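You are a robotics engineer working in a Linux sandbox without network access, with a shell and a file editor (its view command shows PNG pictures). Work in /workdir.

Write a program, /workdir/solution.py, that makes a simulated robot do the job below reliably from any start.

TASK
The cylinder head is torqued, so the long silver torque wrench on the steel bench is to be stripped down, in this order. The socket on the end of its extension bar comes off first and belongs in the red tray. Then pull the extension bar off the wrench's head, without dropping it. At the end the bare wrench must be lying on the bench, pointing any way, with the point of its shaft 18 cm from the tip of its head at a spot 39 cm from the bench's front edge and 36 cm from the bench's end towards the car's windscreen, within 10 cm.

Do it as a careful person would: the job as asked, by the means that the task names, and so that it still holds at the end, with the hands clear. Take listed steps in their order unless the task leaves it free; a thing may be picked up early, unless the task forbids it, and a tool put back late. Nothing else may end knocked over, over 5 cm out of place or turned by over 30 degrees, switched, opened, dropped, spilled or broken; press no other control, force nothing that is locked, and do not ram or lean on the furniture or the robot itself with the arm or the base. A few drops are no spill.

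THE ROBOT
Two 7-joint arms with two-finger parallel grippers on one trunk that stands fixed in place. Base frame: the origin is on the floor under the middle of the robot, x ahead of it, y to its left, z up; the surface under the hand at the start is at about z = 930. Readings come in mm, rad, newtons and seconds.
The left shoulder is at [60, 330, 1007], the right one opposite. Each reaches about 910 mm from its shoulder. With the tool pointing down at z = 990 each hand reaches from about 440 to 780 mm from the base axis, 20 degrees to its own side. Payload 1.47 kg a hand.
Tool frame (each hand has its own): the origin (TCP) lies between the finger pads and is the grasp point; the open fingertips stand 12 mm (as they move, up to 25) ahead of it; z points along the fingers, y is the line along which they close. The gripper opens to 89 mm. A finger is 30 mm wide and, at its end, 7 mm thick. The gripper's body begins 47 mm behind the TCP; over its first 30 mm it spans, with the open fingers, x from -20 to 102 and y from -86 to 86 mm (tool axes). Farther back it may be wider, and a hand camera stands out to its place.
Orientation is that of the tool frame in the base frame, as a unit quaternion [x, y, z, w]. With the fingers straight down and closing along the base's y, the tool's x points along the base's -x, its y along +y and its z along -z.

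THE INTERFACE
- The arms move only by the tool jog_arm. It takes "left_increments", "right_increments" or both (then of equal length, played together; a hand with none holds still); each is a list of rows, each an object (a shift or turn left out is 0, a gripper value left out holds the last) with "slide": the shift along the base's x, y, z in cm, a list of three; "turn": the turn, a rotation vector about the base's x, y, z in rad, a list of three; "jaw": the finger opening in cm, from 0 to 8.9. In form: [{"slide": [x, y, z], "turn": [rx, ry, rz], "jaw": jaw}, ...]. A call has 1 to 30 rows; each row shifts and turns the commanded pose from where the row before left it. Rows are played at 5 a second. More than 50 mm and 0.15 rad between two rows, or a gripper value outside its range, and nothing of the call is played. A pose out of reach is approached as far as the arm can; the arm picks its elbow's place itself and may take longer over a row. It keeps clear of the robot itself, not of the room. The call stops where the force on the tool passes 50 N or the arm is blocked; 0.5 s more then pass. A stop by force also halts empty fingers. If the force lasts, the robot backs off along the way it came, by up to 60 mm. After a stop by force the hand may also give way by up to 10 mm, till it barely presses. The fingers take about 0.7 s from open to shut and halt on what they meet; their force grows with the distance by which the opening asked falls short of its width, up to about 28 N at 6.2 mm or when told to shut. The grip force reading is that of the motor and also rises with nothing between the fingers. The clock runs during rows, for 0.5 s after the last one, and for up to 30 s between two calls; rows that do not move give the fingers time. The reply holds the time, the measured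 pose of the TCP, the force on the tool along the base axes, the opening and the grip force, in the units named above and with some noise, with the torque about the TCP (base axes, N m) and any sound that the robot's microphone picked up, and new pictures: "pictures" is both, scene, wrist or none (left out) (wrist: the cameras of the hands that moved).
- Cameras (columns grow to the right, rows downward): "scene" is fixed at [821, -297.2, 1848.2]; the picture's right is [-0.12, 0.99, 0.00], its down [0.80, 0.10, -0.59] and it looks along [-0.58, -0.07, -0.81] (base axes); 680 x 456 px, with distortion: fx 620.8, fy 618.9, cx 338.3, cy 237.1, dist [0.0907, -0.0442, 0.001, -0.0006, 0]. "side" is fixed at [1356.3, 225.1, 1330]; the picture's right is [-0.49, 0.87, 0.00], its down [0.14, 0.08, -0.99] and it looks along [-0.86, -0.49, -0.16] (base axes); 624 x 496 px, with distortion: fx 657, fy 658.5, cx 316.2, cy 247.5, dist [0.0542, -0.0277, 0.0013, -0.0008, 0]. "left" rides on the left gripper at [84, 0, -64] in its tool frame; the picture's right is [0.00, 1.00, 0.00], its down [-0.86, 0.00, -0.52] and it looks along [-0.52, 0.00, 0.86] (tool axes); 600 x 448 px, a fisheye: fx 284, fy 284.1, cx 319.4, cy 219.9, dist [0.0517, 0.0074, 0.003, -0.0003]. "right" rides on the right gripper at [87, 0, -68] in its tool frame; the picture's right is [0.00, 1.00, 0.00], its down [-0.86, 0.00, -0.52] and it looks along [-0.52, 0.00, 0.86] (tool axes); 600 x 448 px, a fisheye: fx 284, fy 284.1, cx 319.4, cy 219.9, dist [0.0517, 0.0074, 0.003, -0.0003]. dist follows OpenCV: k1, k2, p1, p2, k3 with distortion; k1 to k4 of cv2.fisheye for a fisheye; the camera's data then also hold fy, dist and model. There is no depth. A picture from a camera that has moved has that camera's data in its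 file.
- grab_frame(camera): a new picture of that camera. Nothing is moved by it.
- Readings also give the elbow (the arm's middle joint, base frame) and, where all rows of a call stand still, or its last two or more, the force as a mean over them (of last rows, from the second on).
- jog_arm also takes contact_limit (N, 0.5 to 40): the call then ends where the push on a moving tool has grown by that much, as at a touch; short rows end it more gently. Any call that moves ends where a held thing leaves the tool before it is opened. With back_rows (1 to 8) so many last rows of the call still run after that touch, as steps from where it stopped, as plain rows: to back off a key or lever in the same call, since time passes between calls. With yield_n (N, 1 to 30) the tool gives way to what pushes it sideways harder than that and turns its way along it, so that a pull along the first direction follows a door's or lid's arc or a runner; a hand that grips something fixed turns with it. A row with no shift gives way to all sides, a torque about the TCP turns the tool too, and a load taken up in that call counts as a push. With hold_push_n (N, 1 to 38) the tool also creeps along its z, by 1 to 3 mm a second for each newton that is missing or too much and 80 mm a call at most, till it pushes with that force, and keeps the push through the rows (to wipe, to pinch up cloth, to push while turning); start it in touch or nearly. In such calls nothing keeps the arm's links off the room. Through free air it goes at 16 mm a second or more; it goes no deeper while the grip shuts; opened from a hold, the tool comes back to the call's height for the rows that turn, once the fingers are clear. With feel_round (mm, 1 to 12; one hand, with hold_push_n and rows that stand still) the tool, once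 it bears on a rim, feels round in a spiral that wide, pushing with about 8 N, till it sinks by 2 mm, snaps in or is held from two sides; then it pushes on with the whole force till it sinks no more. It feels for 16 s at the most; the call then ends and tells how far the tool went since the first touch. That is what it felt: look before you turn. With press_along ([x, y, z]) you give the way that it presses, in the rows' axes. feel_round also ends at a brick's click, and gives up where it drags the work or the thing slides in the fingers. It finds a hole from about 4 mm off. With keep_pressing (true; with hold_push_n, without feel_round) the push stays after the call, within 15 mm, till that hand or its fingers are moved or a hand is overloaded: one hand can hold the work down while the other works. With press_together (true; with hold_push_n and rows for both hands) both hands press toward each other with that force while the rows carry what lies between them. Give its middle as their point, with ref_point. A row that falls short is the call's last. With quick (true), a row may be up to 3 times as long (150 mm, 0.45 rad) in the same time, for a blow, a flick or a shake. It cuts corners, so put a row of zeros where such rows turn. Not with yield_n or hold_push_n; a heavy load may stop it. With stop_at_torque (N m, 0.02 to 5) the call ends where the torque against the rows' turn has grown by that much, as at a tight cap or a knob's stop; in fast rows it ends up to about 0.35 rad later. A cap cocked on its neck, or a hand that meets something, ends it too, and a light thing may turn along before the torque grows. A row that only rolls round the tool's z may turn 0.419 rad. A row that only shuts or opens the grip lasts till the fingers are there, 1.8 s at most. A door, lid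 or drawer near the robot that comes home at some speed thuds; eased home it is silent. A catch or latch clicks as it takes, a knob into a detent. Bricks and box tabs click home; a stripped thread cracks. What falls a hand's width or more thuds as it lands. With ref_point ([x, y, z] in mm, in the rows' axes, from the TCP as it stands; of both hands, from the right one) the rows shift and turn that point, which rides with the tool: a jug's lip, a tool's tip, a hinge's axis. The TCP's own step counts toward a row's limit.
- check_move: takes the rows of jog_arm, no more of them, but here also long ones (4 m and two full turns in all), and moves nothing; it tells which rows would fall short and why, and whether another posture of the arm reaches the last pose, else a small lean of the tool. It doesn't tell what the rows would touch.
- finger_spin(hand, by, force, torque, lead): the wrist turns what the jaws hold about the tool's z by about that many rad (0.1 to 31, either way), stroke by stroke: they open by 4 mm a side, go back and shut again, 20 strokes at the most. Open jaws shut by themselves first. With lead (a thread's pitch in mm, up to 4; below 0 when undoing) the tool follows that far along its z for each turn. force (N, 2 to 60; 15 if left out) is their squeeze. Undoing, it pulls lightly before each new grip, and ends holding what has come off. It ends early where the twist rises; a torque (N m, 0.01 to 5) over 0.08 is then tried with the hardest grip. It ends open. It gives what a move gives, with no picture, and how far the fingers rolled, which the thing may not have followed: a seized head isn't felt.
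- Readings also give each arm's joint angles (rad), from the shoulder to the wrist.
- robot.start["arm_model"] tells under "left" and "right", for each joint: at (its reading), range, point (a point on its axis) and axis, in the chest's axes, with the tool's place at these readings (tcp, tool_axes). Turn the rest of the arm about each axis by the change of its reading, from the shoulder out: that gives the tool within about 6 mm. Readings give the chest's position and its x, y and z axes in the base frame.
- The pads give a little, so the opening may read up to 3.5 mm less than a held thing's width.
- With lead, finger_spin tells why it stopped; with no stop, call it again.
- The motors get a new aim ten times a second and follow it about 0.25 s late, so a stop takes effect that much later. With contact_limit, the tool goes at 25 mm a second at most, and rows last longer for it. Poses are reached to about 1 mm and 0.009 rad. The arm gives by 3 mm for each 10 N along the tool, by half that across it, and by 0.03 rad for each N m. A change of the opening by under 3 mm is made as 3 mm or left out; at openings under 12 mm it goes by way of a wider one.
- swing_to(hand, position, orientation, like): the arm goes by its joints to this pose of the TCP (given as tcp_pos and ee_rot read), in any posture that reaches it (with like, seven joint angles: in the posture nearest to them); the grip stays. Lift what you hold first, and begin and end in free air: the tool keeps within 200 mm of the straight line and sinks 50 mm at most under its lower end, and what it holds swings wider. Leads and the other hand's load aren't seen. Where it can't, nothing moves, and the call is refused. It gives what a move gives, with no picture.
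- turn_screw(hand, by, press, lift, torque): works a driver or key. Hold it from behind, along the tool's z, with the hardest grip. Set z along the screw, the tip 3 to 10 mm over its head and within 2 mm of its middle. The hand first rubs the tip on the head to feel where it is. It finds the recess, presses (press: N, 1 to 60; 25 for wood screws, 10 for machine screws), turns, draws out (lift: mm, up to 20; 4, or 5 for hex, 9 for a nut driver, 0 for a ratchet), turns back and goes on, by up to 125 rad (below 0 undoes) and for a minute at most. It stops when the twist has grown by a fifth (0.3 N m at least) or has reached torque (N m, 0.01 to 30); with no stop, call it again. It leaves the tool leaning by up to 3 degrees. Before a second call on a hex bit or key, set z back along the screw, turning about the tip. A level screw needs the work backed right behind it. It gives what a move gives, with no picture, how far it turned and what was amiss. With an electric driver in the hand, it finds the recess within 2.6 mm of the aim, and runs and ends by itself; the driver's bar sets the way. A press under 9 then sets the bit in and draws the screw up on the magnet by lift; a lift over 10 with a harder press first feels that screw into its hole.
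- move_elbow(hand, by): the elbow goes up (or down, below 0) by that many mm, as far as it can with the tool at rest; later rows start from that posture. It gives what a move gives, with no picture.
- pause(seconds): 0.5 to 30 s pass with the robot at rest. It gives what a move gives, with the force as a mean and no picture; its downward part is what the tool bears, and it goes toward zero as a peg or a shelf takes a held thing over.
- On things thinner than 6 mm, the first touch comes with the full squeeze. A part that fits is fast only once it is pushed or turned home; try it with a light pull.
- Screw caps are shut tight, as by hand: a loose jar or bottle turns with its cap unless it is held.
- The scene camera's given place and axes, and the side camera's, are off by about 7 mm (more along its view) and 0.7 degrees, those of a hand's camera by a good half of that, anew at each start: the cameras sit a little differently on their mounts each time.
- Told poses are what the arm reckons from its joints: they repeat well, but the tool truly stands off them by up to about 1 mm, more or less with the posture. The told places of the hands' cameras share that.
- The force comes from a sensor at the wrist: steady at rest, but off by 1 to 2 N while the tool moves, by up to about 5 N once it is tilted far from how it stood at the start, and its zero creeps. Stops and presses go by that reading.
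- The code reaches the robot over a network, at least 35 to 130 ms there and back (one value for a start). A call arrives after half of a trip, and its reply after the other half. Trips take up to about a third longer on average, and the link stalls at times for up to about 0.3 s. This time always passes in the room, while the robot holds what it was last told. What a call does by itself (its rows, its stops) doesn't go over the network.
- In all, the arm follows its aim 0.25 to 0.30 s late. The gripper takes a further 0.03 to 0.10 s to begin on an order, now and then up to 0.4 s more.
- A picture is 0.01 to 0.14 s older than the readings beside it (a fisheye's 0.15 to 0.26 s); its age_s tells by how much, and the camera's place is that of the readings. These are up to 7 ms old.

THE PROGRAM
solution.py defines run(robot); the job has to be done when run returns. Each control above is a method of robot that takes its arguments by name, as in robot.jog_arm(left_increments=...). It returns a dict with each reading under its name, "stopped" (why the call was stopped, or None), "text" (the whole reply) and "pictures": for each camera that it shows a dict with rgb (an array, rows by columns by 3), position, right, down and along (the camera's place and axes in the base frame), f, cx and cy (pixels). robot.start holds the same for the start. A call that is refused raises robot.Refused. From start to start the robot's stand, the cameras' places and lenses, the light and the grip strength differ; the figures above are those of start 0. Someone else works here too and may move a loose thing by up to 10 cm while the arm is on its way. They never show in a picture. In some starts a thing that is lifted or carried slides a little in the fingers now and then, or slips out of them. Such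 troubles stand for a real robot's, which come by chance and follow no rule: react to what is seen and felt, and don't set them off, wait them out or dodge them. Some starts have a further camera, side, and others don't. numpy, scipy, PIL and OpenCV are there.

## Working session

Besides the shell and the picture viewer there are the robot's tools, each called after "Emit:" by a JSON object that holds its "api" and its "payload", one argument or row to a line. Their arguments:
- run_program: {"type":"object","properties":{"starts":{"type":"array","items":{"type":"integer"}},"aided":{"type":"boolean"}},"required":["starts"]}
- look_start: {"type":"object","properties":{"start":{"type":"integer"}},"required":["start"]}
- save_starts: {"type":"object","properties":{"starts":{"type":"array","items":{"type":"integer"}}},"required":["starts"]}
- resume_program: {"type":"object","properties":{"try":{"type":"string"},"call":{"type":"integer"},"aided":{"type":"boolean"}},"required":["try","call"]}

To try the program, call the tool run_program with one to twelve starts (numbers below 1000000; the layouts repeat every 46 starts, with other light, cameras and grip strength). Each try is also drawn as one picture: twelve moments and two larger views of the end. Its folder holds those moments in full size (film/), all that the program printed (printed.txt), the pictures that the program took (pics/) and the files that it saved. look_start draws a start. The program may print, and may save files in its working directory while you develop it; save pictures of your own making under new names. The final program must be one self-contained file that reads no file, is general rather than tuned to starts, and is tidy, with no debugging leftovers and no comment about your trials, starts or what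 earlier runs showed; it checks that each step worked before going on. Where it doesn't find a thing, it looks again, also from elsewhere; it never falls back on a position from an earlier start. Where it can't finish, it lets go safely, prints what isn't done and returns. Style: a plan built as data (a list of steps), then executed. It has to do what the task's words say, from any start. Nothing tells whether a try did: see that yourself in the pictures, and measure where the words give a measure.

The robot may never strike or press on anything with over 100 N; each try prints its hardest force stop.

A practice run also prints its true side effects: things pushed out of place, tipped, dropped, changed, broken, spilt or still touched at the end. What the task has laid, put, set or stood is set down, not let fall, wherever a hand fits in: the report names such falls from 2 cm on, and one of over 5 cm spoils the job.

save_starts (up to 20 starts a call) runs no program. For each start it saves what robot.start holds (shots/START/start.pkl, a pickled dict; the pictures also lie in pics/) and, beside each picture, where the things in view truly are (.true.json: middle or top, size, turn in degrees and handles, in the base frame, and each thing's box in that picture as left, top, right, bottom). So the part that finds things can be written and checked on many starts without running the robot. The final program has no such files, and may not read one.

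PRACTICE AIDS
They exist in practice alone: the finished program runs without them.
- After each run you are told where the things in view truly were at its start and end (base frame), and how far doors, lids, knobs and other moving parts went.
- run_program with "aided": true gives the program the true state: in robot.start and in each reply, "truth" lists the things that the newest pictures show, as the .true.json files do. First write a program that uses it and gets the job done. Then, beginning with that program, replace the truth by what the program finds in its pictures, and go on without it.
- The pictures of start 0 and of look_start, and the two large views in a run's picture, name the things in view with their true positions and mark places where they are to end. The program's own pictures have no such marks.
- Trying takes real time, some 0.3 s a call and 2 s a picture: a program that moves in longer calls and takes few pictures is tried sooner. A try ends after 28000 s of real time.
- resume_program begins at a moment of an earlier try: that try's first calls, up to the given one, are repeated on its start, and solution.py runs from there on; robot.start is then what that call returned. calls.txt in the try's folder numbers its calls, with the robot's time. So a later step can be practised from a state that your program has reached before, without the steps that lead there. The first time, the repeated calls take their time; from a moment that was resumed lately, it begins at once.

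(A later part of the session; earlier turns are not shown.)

Emit:
{"api": "run_program", "payload": {
  "starts": [0,1,2,3,4,5,6,7,8,9,10,11],
  "aided": true
}}

```text
start 0: the program ran to its end; ended at 303 s after 178 calls; force stops 0; side effects: none; picture: runs/015_start0/film.png
truly, at the start (base frame, mm): extension bar middle [425.0, -426.0, 1024.0], turned -135.0 degrees; socket middle [425.0, -427.0, 1091.0], turned -135.0 degrees; red tray middle [230.0, -428.0, 941.0], turned -135.0 degrees; torque wrench middle [315.0, -534.0, 956.0], turned -135.0 degrees; steel bench middle top [389.0, -672.0, 930.0], turned -135.0 degrees; cam bearing cap middle [551.0, -629.0, 941.0], turned -126.0 degrees; cam bearing cap middle [499.0, -696.0, 941.0], turned -139.0 degrees; cam bearing cap middle [617.0, -575.0, 941.0], turned -149.0 degrees; cam bearing cap middle [436.0, -754.0, 941.0], turned -118.0 degrees; torque wrench grip middle [145.0, -704.0, 947.0], turned to 360.0 degrees (shut 0.0, open 2448.0)
truly, at the end (base frame, mm): extension bar middle [368.0, -308.0, 992.0], turned -117.0 degrees; socket middle [230.0, -432.0, 953.0], turned -126.0 degrees; red tray middle [228.0, -428.0, 941.0], turned -135.0 degrees; torque wrench middle [409.0, -673.0, 956.0], turned -136.0 degrees; steel bench middle top [389.0, -672.0, 930.0], turned -135.0 degrees
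truly, parts that move: torque wrench grip turns from 0 (shut) to 2448 (open) degrees: 360 at the start, 360 to 360 on the way, 360 at the end
put_socket: the held thing left the tool
The socket has slipped out of the fingers.
Done.

start 1: the program ran to its end; ended at 311 s after 177 calls; force stops 0; side effects: none; picture: runs/015_start1/film.png
truly, at the start (base frame, mm): extension bar middle [355.0, 495.0, 1024.0], turned -45.0 degrees; socket middle [356.0, 496.0, 1091.0], turned -45.0 degrees; red tray middle [357.0, 302.0, 941.0], turned -46.0 degrees; torque wrench middle [463.0, 386.0, 956.0], turned -45.0 degrees; steel bench middle top [601.0, 460.0, 930.0], turned -45.0 degrees
truly, at the end (base frame, mm): extension bar middle [294.0, 617.0, 992.0], turned -24.0 degrees; socket middle [360.0, 299.0, 946.0], turned 164.0 degrees; red tray middle [357.0, 302.0, 941.0], turned -46.0 degrees; torque wrench middle [595.0, 476.0, 956.0], turned -44.0 degrees; steel bench middle top [601.0, 460.0, 930.0], turned -45.0 degrees
truly, parts that move: torque wrench grip turns from 0 (shut) to 2448 (open) degrees: 360 at the start, 360 to 360.1 on the way, 360.1 at the end
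put_socket: the held thing left the tool
The socket has slipped out of the fingers.
Done.

start 2: the program ran to its end; ended at 400 s after 290 calls; force stops 0; side effects: socket on the floor; picture: runs/015_start2/film.png
truly, at the start (base frame, mm): extension bar middle [601.0, 49.0, 1024.0], turned -90.0 degrees; socket middle [602.0, 49.0, 1091.0], turned -90.0 degrees; red tray middle [465.0, -90.0, 941.0], turned -90.0 degrees; torque wrench middle [600.0, -105.0, 956.0], turned -90.0 degrees; steel bench middle top [750.0, -150.0, 930.0], turned -90.0 degrees; torque wrench grip middle [600.0, -346.0, 947.0], turned to 360.0 degrees (shut 0.0, open 2448.0)
truly, at the end (base frame, mm): extension bar middle [605.0, 48.0, 1024.0], turned -91.0 degrees; socket middle [591.0, 361.0, 11.0], turned 133.0 degrees; red tray middle [465.0, -90.0, 941.0], turned -90.0 degrees; torque wrench middle [603.0, -106.0, 956.0], turned -91.0 degrees; steel bench middle top [750.0, -150.0, 930.0], turned -90.0 degrees; torque wrench grip middle [601.0, -347.0, 947.0], turned to 360.0 degrees (shut 0.0, open 2448.0)
truly, parts that move: torque wrench grip turns from 0 (shut) to 2448 (open) degrees: 360 at the start, 360 to 360 on the way, 360 at the end
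put_socket: the held thing left the tool
The socket has slipped out of the fingers.
regain_socket: the fingers cannot get at the socket
regain_socket: the fingers cannot get at the socket
regain_socket: the fingers cannot get at the socket
regain_socket: the fingers cannot get at the socket
Not done: put the socket in the red tray; pull the extension bar off the wrench; lay the wrench at its spot; look the work over and take the hands clear

start 3: the program ran to its end; ended at 323 s after 177 calls; force stops 0; side effects: socket was dropped, not set down; picture: runs/015_start3/film.png
truly, at the start (base frame, mm): extension bar middle [425.0, -426.0, 1024.0], turned -135.0 degrees; socket middle [425.0, -427.0, 1091.0], turned -135.0 degrees; red tray middle [230.0, -428.0, 941.0], turned -135.0 degrees; torque wrench middle [315.0, -534.0, 956.0], turned -135.0 degrees; steel bench middle top [389.0, -672.0, 930.0], turned -135.0 degrees
truly, at the end (base frame, mm): extension bar middle [544.0, -367.0, 992.0], turned -125.0 degrees; socket middle [232.0, -428.0, 953.0], turned -175.0 degrees; red tray middle [230.0, -428.0, 941.0], turned -135.0 degrees; torque wrench middle [404.0, -684.0, 956.0], turned -135.0 degrees; steel bench middle top [389.0, -672.0, 930.0], turned -135.0 degrees
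truly, parts that move: torque wrench grip turns from 0 (shut) to 2448 (open) degrees: 360 at the start, 360 to 360 on the way, 360 at the end
put_socket: the held thing left the tool
The socket has slipped out of the fingers.
Done.

start 4: the program ran to its end; ended at 415 s after 204 calls; force stops 0; side effects: none; picture: runs/015_start4/film.png
truly, at the start (base frame, mm): extension bar middle [355.0, 495.0, 1024.0], turned -45.0 degrees; socket middle [356.0, 496.0, 1091.0], turned -45.0 degrees; red tray middle [358.0, 302.0, 941.0], turned -46.0 degrees; torque wrench middle [463.0, 386.0, 956.0], turned -45.0 degrees; steel bench middle top [601.0, 460.0, 930.0], turned -45.0 degrees
truly, at the end (base frame, mm): extension bar middle [329.0, 481.0, 1024.0], turned -47.0 degrees; socket middle [359.0, 301.0, 953.0], turned -127.0 degrees; red tray middle [358.0, 302.0, 941.0], turned -46.0 degrees; torque wrench middle [434.0, 368.0, 956.0], turned -47.0 degrees; steel bench middle top [601.0, 460.0, 930.0], turned -45.0 degrees
truly, parts that move: torque wrench grip turns from 0 (shut) to 2448 (open) degrees: 360 at the start, 360 to 360 on the way, 360 at the end
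line_up: the wrench is not where it was
line_up: the right hand did not get where it was sent
line_up: the right hand did not get where it was sent
line_up: the right hand did not get where it was sent
line_up: the right hand did not get where it was sent
line_up: the right hand did not get where it was sent
Not done: pull the extension bar off the wrench; lay the wrench at its spot; look the work over and take the hands clear

start 5: the program ran to its end; ended at 306 s after 180 calls; force stops 0; side effects: none; picture: runs/015_start5/film.png
truly, at the start (base frame, mm): extension bar middle [601.0, 49.0, 1024.0], turned -90.0 degrees; socket middle [602.0, 49.0, 1091.0], turned -90.0 degrees; red tray middle [465.0, -90.0, 941.0], turned -90.0 degrees; torque wrench middle [600.0, -105.0, 956.0], turned -90.0 degrees; steel bench middle top [750.0, -150.0, 930.0], turned -90.0 degrees; torque wrench grip middle [600.0, -346.0, 947.0], turned to 360.0 degrees (shut 0.0, open 2448.0)
truly, at the end (base frame, mm): extension bar middle [549.0, 99.0, 992.0], turned -85.0 degrees; socket middle [466.0, -90.0, 953.0], turned -92.0 degrees; red tray middle [465.0, -90.0, 941.0], turned -90.0 degrees; torque wrench middle [717.0, -143.0, 956.0], turned -92.0 degrees; steel bench middle top [750.0, -150.0, 930.0], turned -90.0 degrees
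truly, parts that move: torque wrench grip turns from 0 (shut) to 2448 (open) degrees: 360 at the start, 360 to 360.1 on the way, 360.1 at the end
line_up: the wrench is not where it was
Done.

start 6: the program ran to its end; ended at 409 s after 200 calls; force stops 0; side effects: none; picture: runs/015_start6/film.png
truly, at the start (base frame, mm): extension bar middle [425.0, -426.0, 1024.0], turned -135.0 degrees; socket middle [425.0, -427.0, 1091.0], turned -135.0 degrees; red tray middle [230.0, -428.0, 941.0], turned -135.0 degrees; torque wrench middle [315.0, -534.0, 956.0], turned -135.0 degrees; steel bench middle top [389.0, -672.0, 930.0], turned -135.0 degrees
truly, at the end (base frame, mm): extension bar middle [454.0, -338.0, 1024.0], turned -125.0 degrees; socket middle [229.0, -428.0, 953.0], turned -126.0 degrees; red tray middle [230.0, -428.0, 941.0], turned -135.0 degrees; torque wrench middle [366.0, -464.0, 956.0], turned -125.0 degrees; steel bench middle top [389.0, -672.0, 930.0], turned -135.0 degrees
truly, parts that move: torque wrench grip turns from 0 (shut) to 2448 (open) degrees: 360 at the start, 360 to 360 on the way, 360 at the end
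line_up: the wrench is not where it was
line_up: the left hand did not get where it was sent
line_up: the left hand did not get where it was sent
line_up: the left hand did not get where it was sent
line_up: the left hand did not get where it was sent
line_up: the left hand did not get where it was sent
Not done: pull the extension bar off the wrench; lay the wrench at its spot; look the work over and take the hands clear

start 7: the program ran to its end; ended at 239 s after 136 calls; force stops 0; side effects: none; picture: runs/015_start7/film.png
truly, at the start (base frame, mm): extension bar middle [355.0, 495.0, 1024.0], turned -45.0 degrees; socket middle [356.0, 496.0, 1091.0], turned -45.0 degrees; red tray middle [355.0, 306.0, 941.0], turned -47.0 degrees; torque wrench middle [463.0, 386.0, 956.0], turned -45.0 degrees; steel bench middle top [601.0, 460.0, 930.0], turned -45.0 degrees
truly, at the end (base frame, mm): extension bar middle [235.0, 436.0, 992.0], turned -44.0 degrees; socket middle [355.0, 304.0, 953.0], turned -45.0 degrees; red tray middle [355.0, 306.0, 941.0], turned -47.0 degrees; torque wrench middle [532.0, 446.0, 955.0], turned -43.0 degrees; steel bench middle top [601.0, 460.0, 930.0], turned -45.0 degrees; torque wrench reverse lever middle [431.0, 528.0, 936.0], turned to 27.8 degrees (shut -28.0, open 28.0)
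truly, parts that move: torque wrench grip turns from 0 (shut) to 2448 (open) degrees: 360 at the start, 359.6 to 360 on the way, 359.6 at the end; torque wrench reverse lever turns from -28 (shut) to 28 (open) degrees: 27.8 at the start, 27.8 to 27.8 on the way, 27.8 at the end
lay_wrench_at_spot: the held thing left the tool
Done.

start 8: the program ran to its end; ended at 312 s after 175 calls; force stops 0; side effects: none; picture: runs/015_start8/film.png
truly, at the start (base frame, mm): extension bar middle [601.0, 49.0, 1024.0], turned -90.0 degrees; socket middle [602.0, 49.0, 1091.0], turned -90.0 degrees; red tray middle [465.0, -90.0, 941.0], turned -90.0 degrees; torque wrench middle [600.0, -105.0, 956.0], turned -90.0 degrees; steel bench middle top [750.0, -150.0, 930.0], turned -90.0 degrees
truly, at the end (base frame, mm): extension bar middle [545.0, 171.0, 992.0], turned -81.0 degrees; socket middle [463.0, -90.0, 953.0], turned -91.0 degrees; red tray middle [465.0, -90.0, 941.0], turned -90.0 degrees; torque wrench middle [742.0, -141.0, 955.0], turned -93.0 degrees; steel bench middle top [750.0, -150.0, 930.0], turned -90.0 degrees
truly, parts that move: torque wrench grip turns from 0 (shut) to 2448 (open) degrees: 360 at the start, 359 to 360 on the way, 359 at the end
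lay_wrench_at_spot: the held thing left the tool
Done.

start 9: the program ran to its end; ended at 318 s after 171 calls; force stops 0; side effects: none; picture: runs/015_start9/film.png
truly, at the start (base frame, mm): extension bar middle [425.0, -426.0, 1024.0], turned -135.0 degrees; socket middle [425.0, -427.0, 1091.0], turned -135.0 degrees; red tray middle [230.0, -428.0, 941.0], turned -135.0 degrees; torque wrench middle [315.0, -534.0, 956.0], turned -135.0 degrees; steel bench middle top [389.0, -672.0, 930.0], turned -135.0 degrees
truly, at the end (base frame, mm): extension bar middle [484.0, -309.0, 992.0], turned -118.0 degrees; socket middle [230.0, -427.0, 953.0], turned -135.0 degrees; red tray middle [230.0, -428.0, 941.0], turned -135.0 degrees; torque wrench middle [409.0, -673.0, 956.0], turned -135.0 degrees; steel bench middle top [389.0, -672.0, 930.0], turned -135.0 degrees
truly, parts that move: torque wrench grip turns from 0 (shut) to 2448 (open) degrees: 360 at the start, 360 to 360 on the way, 360 at the end
pull_apart: the fingers slipped off the socket
Done.

start 10: the program ran to its end; ended at 239 s after 139 calls; force stops 0; side effects: none; picture: runs/015_start10/film.png
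truly, at the start (base frame, mm): extension bar middle [355.0, 495.0, 1024.0], turned -45.0 degrees; socket middle [356.0, 496.0, 1091.0], turned -45.0 degrees; red tray middle [356.0, 305.0, 941.0], turned -47.0 degrees; torque wrench middle [463.0, 386.0, 956.0], turned -45.0 degrees; steel bench middle top [601.0, 460.0, 930.0], turned -45.0 degrees; cam bearing cap middle [558.0, 622.0, 941.0], turned -36.0 degrees; cam bearing cap middle [504.0, 688.0, 941.0], turned -59.0 degrees; cam bearing cap middle [626.0, 569.0, 941.0], turned -49.0 degrees; cam bearing cap middle [684.0, 507.0, 941.0], turned -28.0 degrees; torque wrench grip middle [633.0, 215.0, 947.0], turned to 360.0 degrees (shut 0.0, open 2448.0)
truly, at the end (base frame, mm): extension bar middle [448.0, 696.0, 940.0], turned 28.0 degrees; socket middle [354.0, 303.0, 953.0], turned -46.0 degrees; red tray middle [356.0, 305.0, 941.0], turned -47.0 degrees; torque wrench middle [580.0, 462.0, 956.0], turned -57.0 degrees; steel bench middle top [601.0, 460.0, 930.0], turned -45.0 degrees
truly, parts that move: torque wrench grip turns from 0 (shut) to 2448 (open) degrees: 360 at the start, 360 to 360.1 on the way, 360.1 at the end
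stand_part: the held thing left the tool
The extension bar has slipped out of the fingers.
Done.

start 11: the program ran to its end; ended at 263 s after 151 calls; force stops 0; side effects: none; picture: runs/015_start11/film.png
truly, at the start (base frame, mm): extension bar middle [601.0, 49.0, 1024.0], turned -90.0 degrees; socket middle [602.0, 49.0, 1091.0], turned -90.0 degrees; red tray middle [465.0, -90.0, 941.0], turned -90.0 degrees; torque wrench middle [600.0, -105.0, 956.0], turned -90.0 degrees; steel bench middle top [750.0, -150.0, 930.0], turned -90.0 degrees
truly, at the end (base frame, mm): extension bar middle [543.0, 169.0, 992.0], turned -83.0 degrees; socket middle [464.0, -88.0, 953.0], turned -91.0 degrees; red tray middle [465.0, -90.0, 941.0], turned -90.0 degrees; torque wrench middle [723.0, -144.0, 956.0], turned -91.0 degrees; steel bench middle top [750.0, -150.0, 930.0], turned -90.0 degrees
truly, parts that move: torque wrench grip turns from 0 (shut) to 2448 (open) degrees: 360 at the start, 360 to 360.1 on the way, 360.1 at the end
put_socket: the tray is not where it was
Done.
```

```bash
cd /workdir && ls && wc -l src/* && cat build.sh && cat faults.txt
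```

```text
build.sh
ds.py
ds2.py
exp1.py
faults.txt
kin.py
lib_arm.py
lib_geo.py
lib_move.py
m.png
m2.png
m_right.png
m_scene.png
m_w.png
m_z.png
mont.py
pics
runs
shots
solution.py
src
start0
summ.py
summ2.py
t_cal.py
t_coarse.py
t_fit.py
t_lib.py
t_parts.py
t_plan.py
t_plan2.py
t_sock.py
t_tray.py
t_tune.py
   83 src/a_head.py
  363 src/b_arm.py
  110 src/c_grips.py
  355 src/d_eyes.py
  454 src/e_job.py
  356 src/old_job.txt
   43 src/x_dev.py
   64 src/x_drop.py
   95 src/x_fault.py
 1923 total
#!/bin/sh
cd /workdir
cat src/a_head.py src/b_arm.py src/c_grips.py $(ls src/d_eyes.py 2>/dev/null) src/e_job.py $( [ -n "$1" ] && echo src/x_$1.py ) > solution.py
{0:("socket slip",0.4),1:("socket slip",0.5),2:("socket slip",0.6),3:("socket slip",0.95),
 4:("move wrench",1,"line_up",60,70,0),5:("move wrench",3,"line_up",0,-70,0),6:("move wrench",1,"line_up",50,-80,10),
 7:("wrench slip",0.5),8:("wrench slip",0.5),9:("pull slip",2),10:("bar slip",0.4),11:("fake tray",2,"put_socket",-40,70)}
```

```bash
cd /workdir && cat src/a_head.py src/b_arm.py
```

```text
"""Strip the torque wrench: socket into the red tray, extension bar off, bare wrench to its spot.

Lengths are in mm, angles in rad, forces in N, all in the base frame.
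"""
from dataclasses import dataclass, replace
from itertools import combinations
from typing import Callable

import cv2
import numpy as np
from scipy import optimize, spatial
from scipy.spatial.transform import Rotation

HANDS = ("left", "right")
UP = np.array([0.0, 0.0, 1.0])
BENCH_Z, BENCH_SIZE = 930.0, (1240.0, 700.0)

# The wrench's spot: the shaft's point 180 from the tip goes 390 from the front edge, 360 from the end.
MARK_FROM_TIP, SPOT_FROM_FRONT, SPOT_FROM_END = 180.0, 390.0, 360.0

# The parts' sizes. Heights are above the bench, lengths run from the drive towards the grip.
HEAD_RADIUS, WRENCH_LENGTH, SHAFT_WIDTH, SHAFT_HEIGHT = 21.0, 460.0, 22.0, 21.0
TRAY_SIZE, TRAY_RIM, TRAY_FLOOR = (130.0, 105.0), 22.0, 4.0
MARK = MARK_FROM_TIP - HEAD_RADIUS

PRESS_AT, BALANCE = 36.0, 188.0

OPEN, AJAR = 89.0, 46.0
FINGERTIP = np.array([-15.0, 0.0, 25.0])


@dataclass(frozen=True)
class Part:
    """A part to pull off. While it is mounted, its ends and the place to hold it are at these heights."""
    name: str
    width: float
    foot: float
    top: float
    held_at: float
    shifts_balance: float


SOCKET = Part("socket", 23.0, 141.0, 180.0, 173.0, -7.0)
BAR = Part("extension bar", 17.0, 31.0, 156.0, 125.0, -26.0)


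class Trouble(Exception):
    """A step did not come out as it should."""


def unit(v):
    return np.asarray(v, float) / np.linalg.norm(v)


def heading(angle):
    return np.array([np.cos(angle), np.sin(angle), 0.0])


def bearing(v):
    return float(np.arctan2(v[1], v[0]))


def wrap(angle):
    return (angle + np.pi) % (2 * np.pi) - np.pi


def above_bench(point, height):
    return np.array([point[0], point[1], BENCH_Z + height])


def level_distance(a, b):
    return float(np.hypot(a[0] - b[0], a[1] - b[1]))


def degrees(*values):
    return np.radians(values)


def short_of(value, wanted):
    """How far a value stays under what is wanted, as a share of it."""
    return np.maximum(wanted - value, 0.0) / wanted


# ---------------------------------------------------------------- things and poses

@dataclass(frozen=True)
class Pose:
    """A tool pose whose fingers close on the level. They point along yaw, pitch below the level."""
    pos: np.ndarray
    yaw: float
    pitch: float

    @property
    def axes(self):
        ahead, side = heading(self.yaw), -heading(self.yaw + np.pi / 2)
        sin, cos = np.sin(self.pitch), np.cos(self.pitch)
        return np.column_stack([sin * ahead + cos * UP, side, cos * ahead - sin * UP])

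    def moved(self, shift):
        return replace(self, pos=self.pos + shift)

    def raised(self, by):
        return self.moved(by * UP)

    def backed(self, by):
        return self.moved(-by * self.axes[:, 2])

    def at_height(self, height):
        return replace(self, pos=above_bench(self.pos, height))

    def unwound(self, near):
        return replace(self, yaw=near + wrap(self.yaw - near))

    def steps_to(self, goal, count):
        return [Pose(self.pos + s * (goal.pos - self.pos), self.yaw + s * (goal.yaw - self.yaw),
                     self.pitch + s * (goal.pitch - self.pitch)) for s in np.arange(1, count + 1) / count]

    def viewing(self, height):
        """The pose at this height from which the hand's camera shows this one's place, clear of the fingers."""
        pose = self.moved(-30 * self.axes[:, 0])
        return pose.backed((BENCH_Z + height - pose.pos[2]) / np.sin(self.pitch))


@dataclass(frozen=True)
class Wrench:
    """The wrench by its drive's place on the bench and the direction from there to its grip."""
    drive: np.ndarray
    yaw: float

    def point(self, along, height=SHAFT_HEIGHT):
        return above_bench(self.drive + along * heading(self.yaw), height)

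    def marked_at(self, point):
        return replace(self, drive=above_bench(point - MARK * heading(self.yaw), 0))

    def steps_to(self, place, count):
        return [Wrench(self.drive + s * (place.drive - self.drive), self.yaw + s * wrap(place.yaw - self.yaw))
                for s in np.linspace(0, 1, count)]

    def balls(self, top=0.0):
        lying = [[*self.point(s), 12 if 50 < s < 235 else 17] for s in np.arange(0, WRENCH_LENGTH, 12)]
        return np.vstack([lying, self.bar_balls(top)])

    def bar_balls(self, top):
        return np.array([[*self.point(0, h), 11] for h in np.arange(top - 10, BAR.foot, -10)]).reshape(-1, 4)


@dataclass(frozen=True)
class Tray:
    middle: np.ndarray
    yaw: float

    def rim(self, count=12):
        a, b = TRAY_SIZE[0] / 2 * heading(self.yaw), TRAY_SIZE[1] / 2 * heading(self.yaw + np.pi / 2)
        run = np.linspace(-1, 1, count)[:, None]
        return above_bench(self.middle, TRAY_RIM) + np.vstack([a + run * b, -a + run * b, b + run * a, -b + run * a])

    def balls(self):
        return np.array([[*(p - 6 * UP), 6] for p in self.rim()])

    def inset(self, points):
        """How far points lie inside the tray's rim."""
        place = (points - self.middle) @ np.column_stack([heading(self.yaw), heading(self.yaw + np.pi / 2)])
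        return (np.divide(TRAY_SIZE, 2) - np.abs(place)).min(-1)


@dataclass(frozen=True)
class Bench:
    """The bench by its front corner at the windscreen's end and the direction from front to back."""
    corner: np.ndarray
    yaw: float

    def point(self, from_end, from_front):
        return above_bench(self.corner + from_end * heading(self.yaw + np.pi / 2) + from_front * heading(self.yaw), 0)

    def inset(self, points):
        """How far points lie inside the bench's edges."""
        place = (points - self.point(0, 0)) @ np.column_stack([heading(self.yaw + np.pi / 2), heading(self.yaw)])
        return np.minimum(place, BENCH_SIZE - place).min(-1)

    @property
    def middle(self):
        return self.point(*np.divide(BENCH_SIZE, 2))

    @property
    def spot(self):
        return self.point(SPOT_FROM_END, SPOT_FROM_FRONT)


# ---------------------------------------------------------------- the robot's shape and reach

def hand_boxes(jaw):
    """The hand as boxes (low corner, high corner) in its tool frame; the first two are the fingers."""
    half, tip, knuckle = jaw / 2, 25 - 13 * (jaw / OPEN) ** 2, 52 + 0.39 * jaw
    return np.array([
        [[-15, half, -20], [15, half + 10, tip]], [[-15, -half - 10, -20], [15, -half, tip]],
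        [[-18, half, -47], [18, half + 26, -20]], [[-18, -half - 26, -47], [18, -half, -20]],
        [[-20, -knuckle, -80], [20, knuckle, -40]], [[-24, -54, -70], [24, 54, -47]],
        [[-38, -54, -150], [38, 54, -70]], [[-42, -42, -275], [42, 42, -150]],
        [[36, -15, -120], [104, 15, -50]], [[-72, -22, -118], [-36, 22, -70]]], float)


def hand_balls(pose, jaw):
    """Points along the edges of the hand's boxes, as balls (x, y, z, radius) of no size."""
    low, high = hand_boxes(jaw).transpose(1, 0, 2)
    grid = np.stack(np.meshgrid(*[np.linspace(0, 1, 5)] * 3), -1).reshape(-1, 3)
    edges = grid[(grid % 1 == 0).sum(1) >= 2]
    points = (low[:, None] + edges * (high - low)[:, None]).reshape(-1, 3) @ pose.axes.T + pose.pos
    return np.column_stack([points, np.zeros(len(points))])


def hand_gap(pose, jaw, balls):
    """The least distance between the hand and the balls."""
    local = ((balls[:, :3] - pose.pos) @ pose.axes)[:, None]
    boxes = hand_boxes(jaw)
    over = np.maximum(boxes[:, 0] - local, local - boxes[:, 1])
    distance = np.linalg.norm(np.maximum(over, 0), axis=2) + np.minimum(over.max(2), 0)
    return float((distance - balls[:, 3:]).min())


def hands_gap(a, jaw_a, b, jaw_b):
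    return min(hand_gap(a, jaw_a, hand_balls(b, jaw_b)), hand_gap(b, jaw_b, hand_balls(a, jaw_a)))


def balls_gap(a, b):
    return float((np.linalg.norm(a[:, None, :3] - b[:, :3], axis=2) - a[:, 3:] - b[:, 3]).min())


class Arm:
    """One arm's kinematics, for many postures at once."""

    def __init__(self, start, hand):
        model = start["arm_model"][hand]
        chest, origin = np.array(start["chest axes"], float), np.array(start["chest position"], float)
        self.rest = np.array(model["at"])
        self.low, self.high = np.array(model["range"]).T
        self.points = np.array(model["point"]) @ chest + origin
        self.axes = np.array([unit(axis) for axis in model["axis"]]) @ chest
        self.tcp = np.array(model["tcp"]) @ chest + origin
        self.tool = Rotation.from_matrix((np.array(model["tool_axes"]) @ chest).T).as_matrix()
        self.shoulder = self.points[0]
        self.outward = np.sign(self.shoulder[1])
        self.foot = self.balls(self.rest)[:8]

    def forward(self, q):
        """The tool's place and axes, and each joint's point and axis."""
        turn, shift = np.tile(np.eye(3), (len(q), 1, 1)), np.zeros((len(q), 3))
        points, axes = np.empty((2, len(q), 7, 3))
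        for j in range(7):
            points[:, j], axes[:, j] = turn @ self.points[j] + shift, turn @ self.axes[j]
            turn = turn @ Rotation.from_rotvec((q[:, j, None] - self.rest[j]) * self.axes[j]).as_matrix()
            shift = points[:, j] - turn @ self.points[j]
        return turn @ self.tcp + shift, turn @ self.tool, points, axes

    def inverse(self, pos, axes, q, rounds):
        """Postures near q that reach the poses, and which of them do."""
        for _ in range(rounds):
            tcp, tool, points, pivots = self.forward(q)
            twist = Rotation.from_matrix(axes @ tool.transpose(0, 2, 1)).as_rotvec()
            error = np.hstack([(pos - tcp) / 300, twist])
            rates = np.concatenate([np.cross(pivots, tcp[:, None] - points) / 300, pivots], 2)
            step = (rates @ np.linalg.solve(rates.transpose(0, 2, 1) @ rates + 0.002 * np.eye(6), error[..., None]))[..., 0]
            step /= np.maximum(np.abs(step).max(1, keepdims=True) / 0.4, 1)
            q = np.clip(q + step, self.low + 0.05, self.high - 0.05)
        return q, np.linalg.norm(error, axis=1) < 0.006

    def strain(self, q):
        """How awkward postures are: near a limit, stretched, elbow swung aside or wrist near the bench."""
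        points = self.forward(q)[2]
        room = np.minimum(q - self.low, self.high - q)
        stretch = np.linalg.norm(points[:, 4] - self.shoulder, axis=1)
        return (3 * short_of(room, 0.6).sum(1) ** 2 + 3 * short_of(650 - stretch, 30) ** 2 + 0.5 * q[:, 2] ** 2
                + 6 * short_of(points[:, 3:5, 2].min(1) - BENCH_Z - 60, 80) ** 2)

    def follow(self, routes, seeds):
        """For each route of poses: its least strain (infinite if out of reach) and the postures along it."""
        q = np.tile(seeds, (len(routes), 1))
        strain, trail = np.zeros(len(q)), []
        for poses in zip(*routes):
            pos = np.repeat([pose.pos for pose in poses], len(seeds), 0)
            axes = np.repeat([pose.axes for pose in poses], len(seeds), 0)
            q, reached = self.inverse(pos, axes, q, 14 if trail else 35)
            strain = np.maximum(strain, np.where(reached, self.strain(q), np.inf))
            trail.append(q)
        best = strain.reshape(len(routes), -1).argmin(1) + len(seeds) * np.arange(len(routes))
        return strain[best], np.stack(trail, 1)[best]

    def seeds(self, point):
        """Elbow-up postures that face a point, with the wrist bent down or to either side, as first guesses."""
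        first = self.azimuth(point) * np.sign(self.axes[0][2])
        wrists = [(0, 1.3, -1.5), (0, 1.3, 1.5), (-1, 0.7, 1), (1, 0.7, -1), (-2, 0.7, 2), (2, 0.7, -2)]
        return np.array([[first, 0.4, 0, 1.5, *wrist] for wrist in wrists])

    def balls(self, q):
        """The arm from its foot to its wrist as balls."""
        points = self.forward(np.array([q]))[2][0]
        links = ((points[0] - 250 * UP, points[0], 62), (points[0], points[3], 62), (points[3], points[4], 54))
        return np.array([[*p, radius] for a, b, radius in links for p in np.linspace(a, b, 8)])

    def azimuth(self, point):
        return bearing(point - self.shoulder)

    def around(self, azimuth, radius, height):
        return above_bench(self.shoulder + radius * heading(azimuth), height)


# ---------------------------------------------------------------- moving the hands

class Hands:
    """The robot's controls, in terms of poses."""

    def __init__(self, robot):
        self.robot, self.reading = robot, robot.start
        self.arms = {hand: Arm(robot.start, hand) for hand in HANDS}

    def joints(self, hand):
        return np.array(self.reading[hand + "_joint angles"], float)

    def force(self, hand):
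        return np.array(self.reading[hand + "_force"], float)

    def width(self, hand):
        return self.reading[hand + "_gripper_width"]

    def axes(self, hand):
        return Rotation.from_quat(self.reading[hand + "_ee_rot"]).as_matrix()

    def pose(self, hand):
        axes = self.axes(hand)
        yaw = bearing(axes[:, 1]) + np.pi / 2
        pitch = np.arctan2(-axes[2, 2], axes[:, 2] @ heading(yaw))
        return Pose(np.array(self.reading[hand + "_tcp_pos"], float), yaw, float(pitch))

    def balls(self, hand):
        """The arm and its hand as they stand."""
        return np.vstack([self.arms[hand].balls(self.joints(hand)), hand_balls(self.pose(hand), self.width(hand))])

    def by_distance(self, point):
        return sorted(HANDS, key=lambda hand: level_distance(self.arms[hand].shoulder, point))

    def legs(self, hand, route):
        """A route's legs from where the hand stands. The yaw turns the way round that the last joint allows."""
        arm, q, here = self.arms[hand], self.joints(hand), self.pose(hand)
        rolled = arm.azimuth(here.pos) + q[6] * arm.forward(q[None])[3][0, 6, 2]
        poses = [here.unwound(rolled), *(pose.unwound(arm.azimuth(pose.pos)) for pose in route)]
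        return list(zip(poses, poses[1:]))

    def path(self, hand, route, stride):
        """Poses one row apart along a route."""
        poses = []
        for a, b in self.legs(hand, route):
            rows = max(np.linalg.norm(b.pos - a.pos) / stride, np.hypot(b.yaw - a.yaw, b.pitch - a.pitch) / 0.12, 1)
            poses += a.steps_to(b, int(np.ceil(rows)))
        return poses

    def rows(self, hand, poses, jaw):
        pos, axes, rows = self.pose(hand).pos, self.axes(hand), []
        for pose in poses:
            rows.append({"slide": ((pose.pos - pos) / 10).tolist(),
                         "turn": Rotation.from_matrix(pose.axes @ axes.T).as_rotvec().tolist()})
            pos, axes = pose.pos, pose.axes
        if jaw is not None:
            rows[0]["jaw"] = jaw / 10
        return rows

    def play(self, rows, **options):
        """Play each hand's rows together; tells why the robot stopped early, if it did."""
        count = max(map(len, rows.values()))
        rows = {hand: own + [{}] * (count - len(own)) for hand, own in rows.items()}
        for first in range(0, count, 30):
            part = {hand + "_increments": own[first:first + 30] for hand, own in rows.items()}
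            self.reading = self.robot.jog_arm(**part, **options)
            if self.reading["stopped"]:
                return self.reading["stopped"]
        return None

    def go_together(self, routes, jaw=None, stride=40.0, **options):
        rows = {hand: self.rows(hand, self.path(hand, route, stride), jaw) for hand, route in routes.items()}
        stopped = self.play(rows, **options)
        if stopped:
            raise Trouble(stopped)
        for hand, route in routes.items():
            if np.linalg.norm(self.pose(hand).pos - route[-1].pos) > 15:
                raise Trouble(f"the {hand} hand did not get where it was sent")

    def go(self, hand, *route, **options):
        self.go_together({hand: route}, **options)

    def creep(self, hand, goal):
        """A slow last approach that ends at any touch."""
        self.go(hand, goal, stride=8.0, contact_limit=8)

    def lower(self, hand, depth, touch):
        """Go down until something is felt; tells whether it was."""
        count = int(np.ceil(depth / 3))
        return bool(self.play({hand: [{"slide": [0, 0, -depth / count / 10]}] * count}, contact_limit=touch))

    def nudge(self, shifts, count=1):
        """Shift the hands' aims, which under load is not the same as their places, and let them settle."""
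        return self.play({hand: [{"slide": (np.asarray(shift) / count / 10).tolist()}] * count + [{}, {}]
                          for hand, shift in shifts.items()})

    def set_jaw(self, hand, jaw):
        self.play({hand: [{"jaw": jaw / 10}, {}, {}]})

    def holds(self, hand, width):
        return -4.0 < self.width(hand) - width < 3.0

    def swing(self, hand, pose, posture=None):
        if posture is None:
            posture = self.arms[hand].follow([[pose]], self.arms[hand].seeds(pose.pos))[1][0, 0]
        self.reading = self.robot.swing_to(hand=hand, position=pose.pos.tolist(), like=posture.tolist(),
                                           orientation=Rotation.from_matrix(pose.axes).as_quat().tolist())
        if self.reading["stopped"]:
            raise Trouble(self.reading["stopped"])

    def picture(self, hand):
        """A wrist picture, taken once the hand is at rest."""
        self.reading = self.robot.pause(seconds=0.5)
        return self.robot.grab_frame(camera=hand)["pictures"][hand]


def crowding(gap, wanted):
    """The cost of passing something with this gap."""
    return 6 * short_of(gap, wanted) ** 2 if gap > 3 else np.inf


def easiest(hands, hand, routes, jaw, obstacles, costs=None):
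    """Of the routes from where the hand stands, the one that is best within reach and clear."""
    arm = hands.arms[hand]
    paths = [[pose for a, b in hands.legs(hand, route) for pose in a.steps_to(b, 6)] for route in routes]
    strain, trails = arm.follow(paths, hands.joints(hand)[None])
    cost = strain + (0 if costs is None else np.asarray(costs))
    best, least = None, np.inf
    for k in np.argsort(cost):
        if cost[k] >= least:
            break
        gap = min(min(hand_gap(pose, jaw, obstacles), balls_gap(arm.balls(q), obstacles))
                  for pose, q in zip(paths[k], trails[k]))
        if cost[k] + crowding(gap, 25) < least:
            best, least = routes[k], cost[k] + crowding(gap, 25)
    if best is None:
        raise Trouble(f"the {hand} hand has no clear way there")
    return best
```

```bash
cd /workdir && cat src/c_grips.py
```

```text
# ---------------------------------------------------------------- choosing two grips that fit together

SHAFT_GRIP_HEIGHT, BAR_HOLD_HEIGHT, BAR_AHEAD = 29.0, 96.0, 10.0
LOOK_HEIGHT, DRAW, LIFT = 300.0, 42.0, 24.0


@dataclass(frozen=True)
class Grip:
    """A way to take hold: poses from free air to the grip itself, and a posture for each."""
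    hand: str
    route: list
    postures: np.ndarray
    cost: float

    @property
    def pose(self):
        return self.route[-1]


def other(hand):
    return HANDS[1 - HANDS.index(hand)]


def ranked_grips(hands, hand, routes, jaw, obstacles, costs=0.0):
    """The routes that this hand can follow, easiest first."""
    arm, partner = hands.arms[hand], hands.arms[other(hand)]
    feet = np.vstack([partner.foot, arm.foot])
    strain, trails = arm.follow([route[::-1] for route in routes], arm.seeds(routes[0][-1].pos))
    grips = []
    for route, trail, cost in zip(routes, trails, strain + costs):
        if cost < 8:
            gap = min(min(hand_gap(pose, AJAR, feet), balls_gap(arm.balls(q), partner.foot))
                      for pose, q in zip(route, trail[::-1]))
            cost += crowding(gap, 40) + crowding(hand_gap(route[-1], jaw, obstacles), 10)
            grips.append(Grip(hand, route, trail[::-1], cost))
    return sorted((grip for grip in grips if grip.cost < 8), key=lambda grip: grip.cost)


def from_own_side(arm, ready, grip):
    """A route that comes in low from the arm's own side, under the other arm."""
    azimuth, aside = arm.azimuth(ready.pos), 0.25 * arm.outward
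    gate = replace(grip, pos=arm.around(azimuth, min(level_distance(ready.pos, arm.shoulder), 580), 170))
    return [Pose(arm.around(aside, 540, 320), aside + grip.yaw - azimuth, grip.pitch), gate, ready, grip]


def from_above(grip):
    return [grip.at_height(LOOK_HEIGHT), grip.raised(DRAW), grip]


def bar_holds(hands, hand, wrench, tray):
    """Nearly level grips on the bar, under the socket."""
    arm, middle = hands.arms[hand], wrench.point(0, BAR_HOLD_HEIGHT)
    yaws = arm.azimuth(middle) + degrees(-60, -52, -44, -36, -28, -22, -17, 17, 22, 28, 36, 44, 52, 60)
    poses = [Pose(middle - BAR_AHEAD * heading(yaw), yaw, pitch) for yaw in yaws for pitch in degrees(4, 9)]
    routes = [from_own_side(arm, pose.backed(75).raised(10), pose) for pose in poses]
    return ranked_grips(hands, hand, routes, AJAR, np.vstack([tray.balls(), wrench.balls()]))


def top_pulls(hands, hand, wrench, tray, part):
    """Grips on a part from above, leaning as far as the reach needs."""
    top = wrench.point(0, part.held_at)
    poses = [Pose(top, hands.arms[hand].azimuth(top) + skew, pitch)
             for skew in np.radians(np.arange(-135, 136, 15)) for pitch in degrees(50, 58, 66, 78, 90, 102, 114)]
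    leans = np.array([(pose.pitch - np.pi / 2) ** 2 for pose in poses])
    return ranked_grips(hands, hand, [from_above(pose) for pose in poses], AJAR, tray.balls(), 0.5 * leans)


def head_presses(hands, hand, wrench, tray):
    """Poses in which the shut fingertips rest on the flat of the head, behind the drive."""
    arm, flat = hands.arms[hand], wrench.point(PRESS_AT, BAR.foot)
    poses = [Pose(flat, arm.azimuth(flat) + skew, pitch)
             for skew in np.radians(np.arange(-60, 61, 10)) for pitch in degrees(26, 31, 37, 44, 52)]
    poses = [pose.moved(-pose.axes @ FINGERTIP) for pose in poses]
    routes = [from_own_side(arm, pose.moved(35 * UP - 70 * heading(pose.yaw)), pose) for pose in poses]
    bar = wrench.bar_balls(BAR.top + DRAW)
    costs = np.array([crowding(hand_gap(pose, 0, bar), 14) for pose in poses])
    return ranked_grips(hands, hand, routes, 0, tray.balls(), costs)


def grips_gap(hands, steady, steady_jaw, pull):
    """The least room between the two hands and arms, as one steadies and the other grips."""
    steady_arm, pull_arm = (hands.arms[grip.hand].balls(grip.postures[-1]) for grip in (steady, pull))
    return min(*(hands_gap(steady.pose, steady_jaw, pose, AJAR) for pose in pull.route[-2:]),
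               balls_gap(steady_arm, pull_arm), hand_gap(steady.pose, AJAR, pull_arm), hand_gap(pull.pose, AJAR, steady_arm))


def best_pair(hands, steadies, steady_jaw, pulls):
    """The cheapest steadying grip and pulling grip that leave each other room, if any do."""
    best, least = None, 4.0
    for steady in steadies[:16]:
        for pull in pulls[:60]:
            if steady.cost + pull.cost >= least:
                break
            cost = steady.cost + pull.cost + crowding(grips_gap(hands, steady, steady_jaw, pull), 22)
            if cost < least:
                best, least = (steady, pull), cost
    return best


def plan_pull(hands, wrench, tray, part, reach):
    """An arm lifts little at full stretch, so a hand within this reach pulls, and the other bears down."""
    steadies, jaw = (bar_holds, BAR.width) if part is SOCKET else (head_presses, 0)
    for puller in hands.by_distance(wrench.drive):
        if level_distance(hands.arms[puller].shoulder, wrench.drive) < reach:
            pair = best_pair(hands, steadies(hands, other(puller), wrench, tray), jaw,
                             top_pulls(hands, puller, wrench, tray, part))
            if pair:
                return pair
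    return None
```

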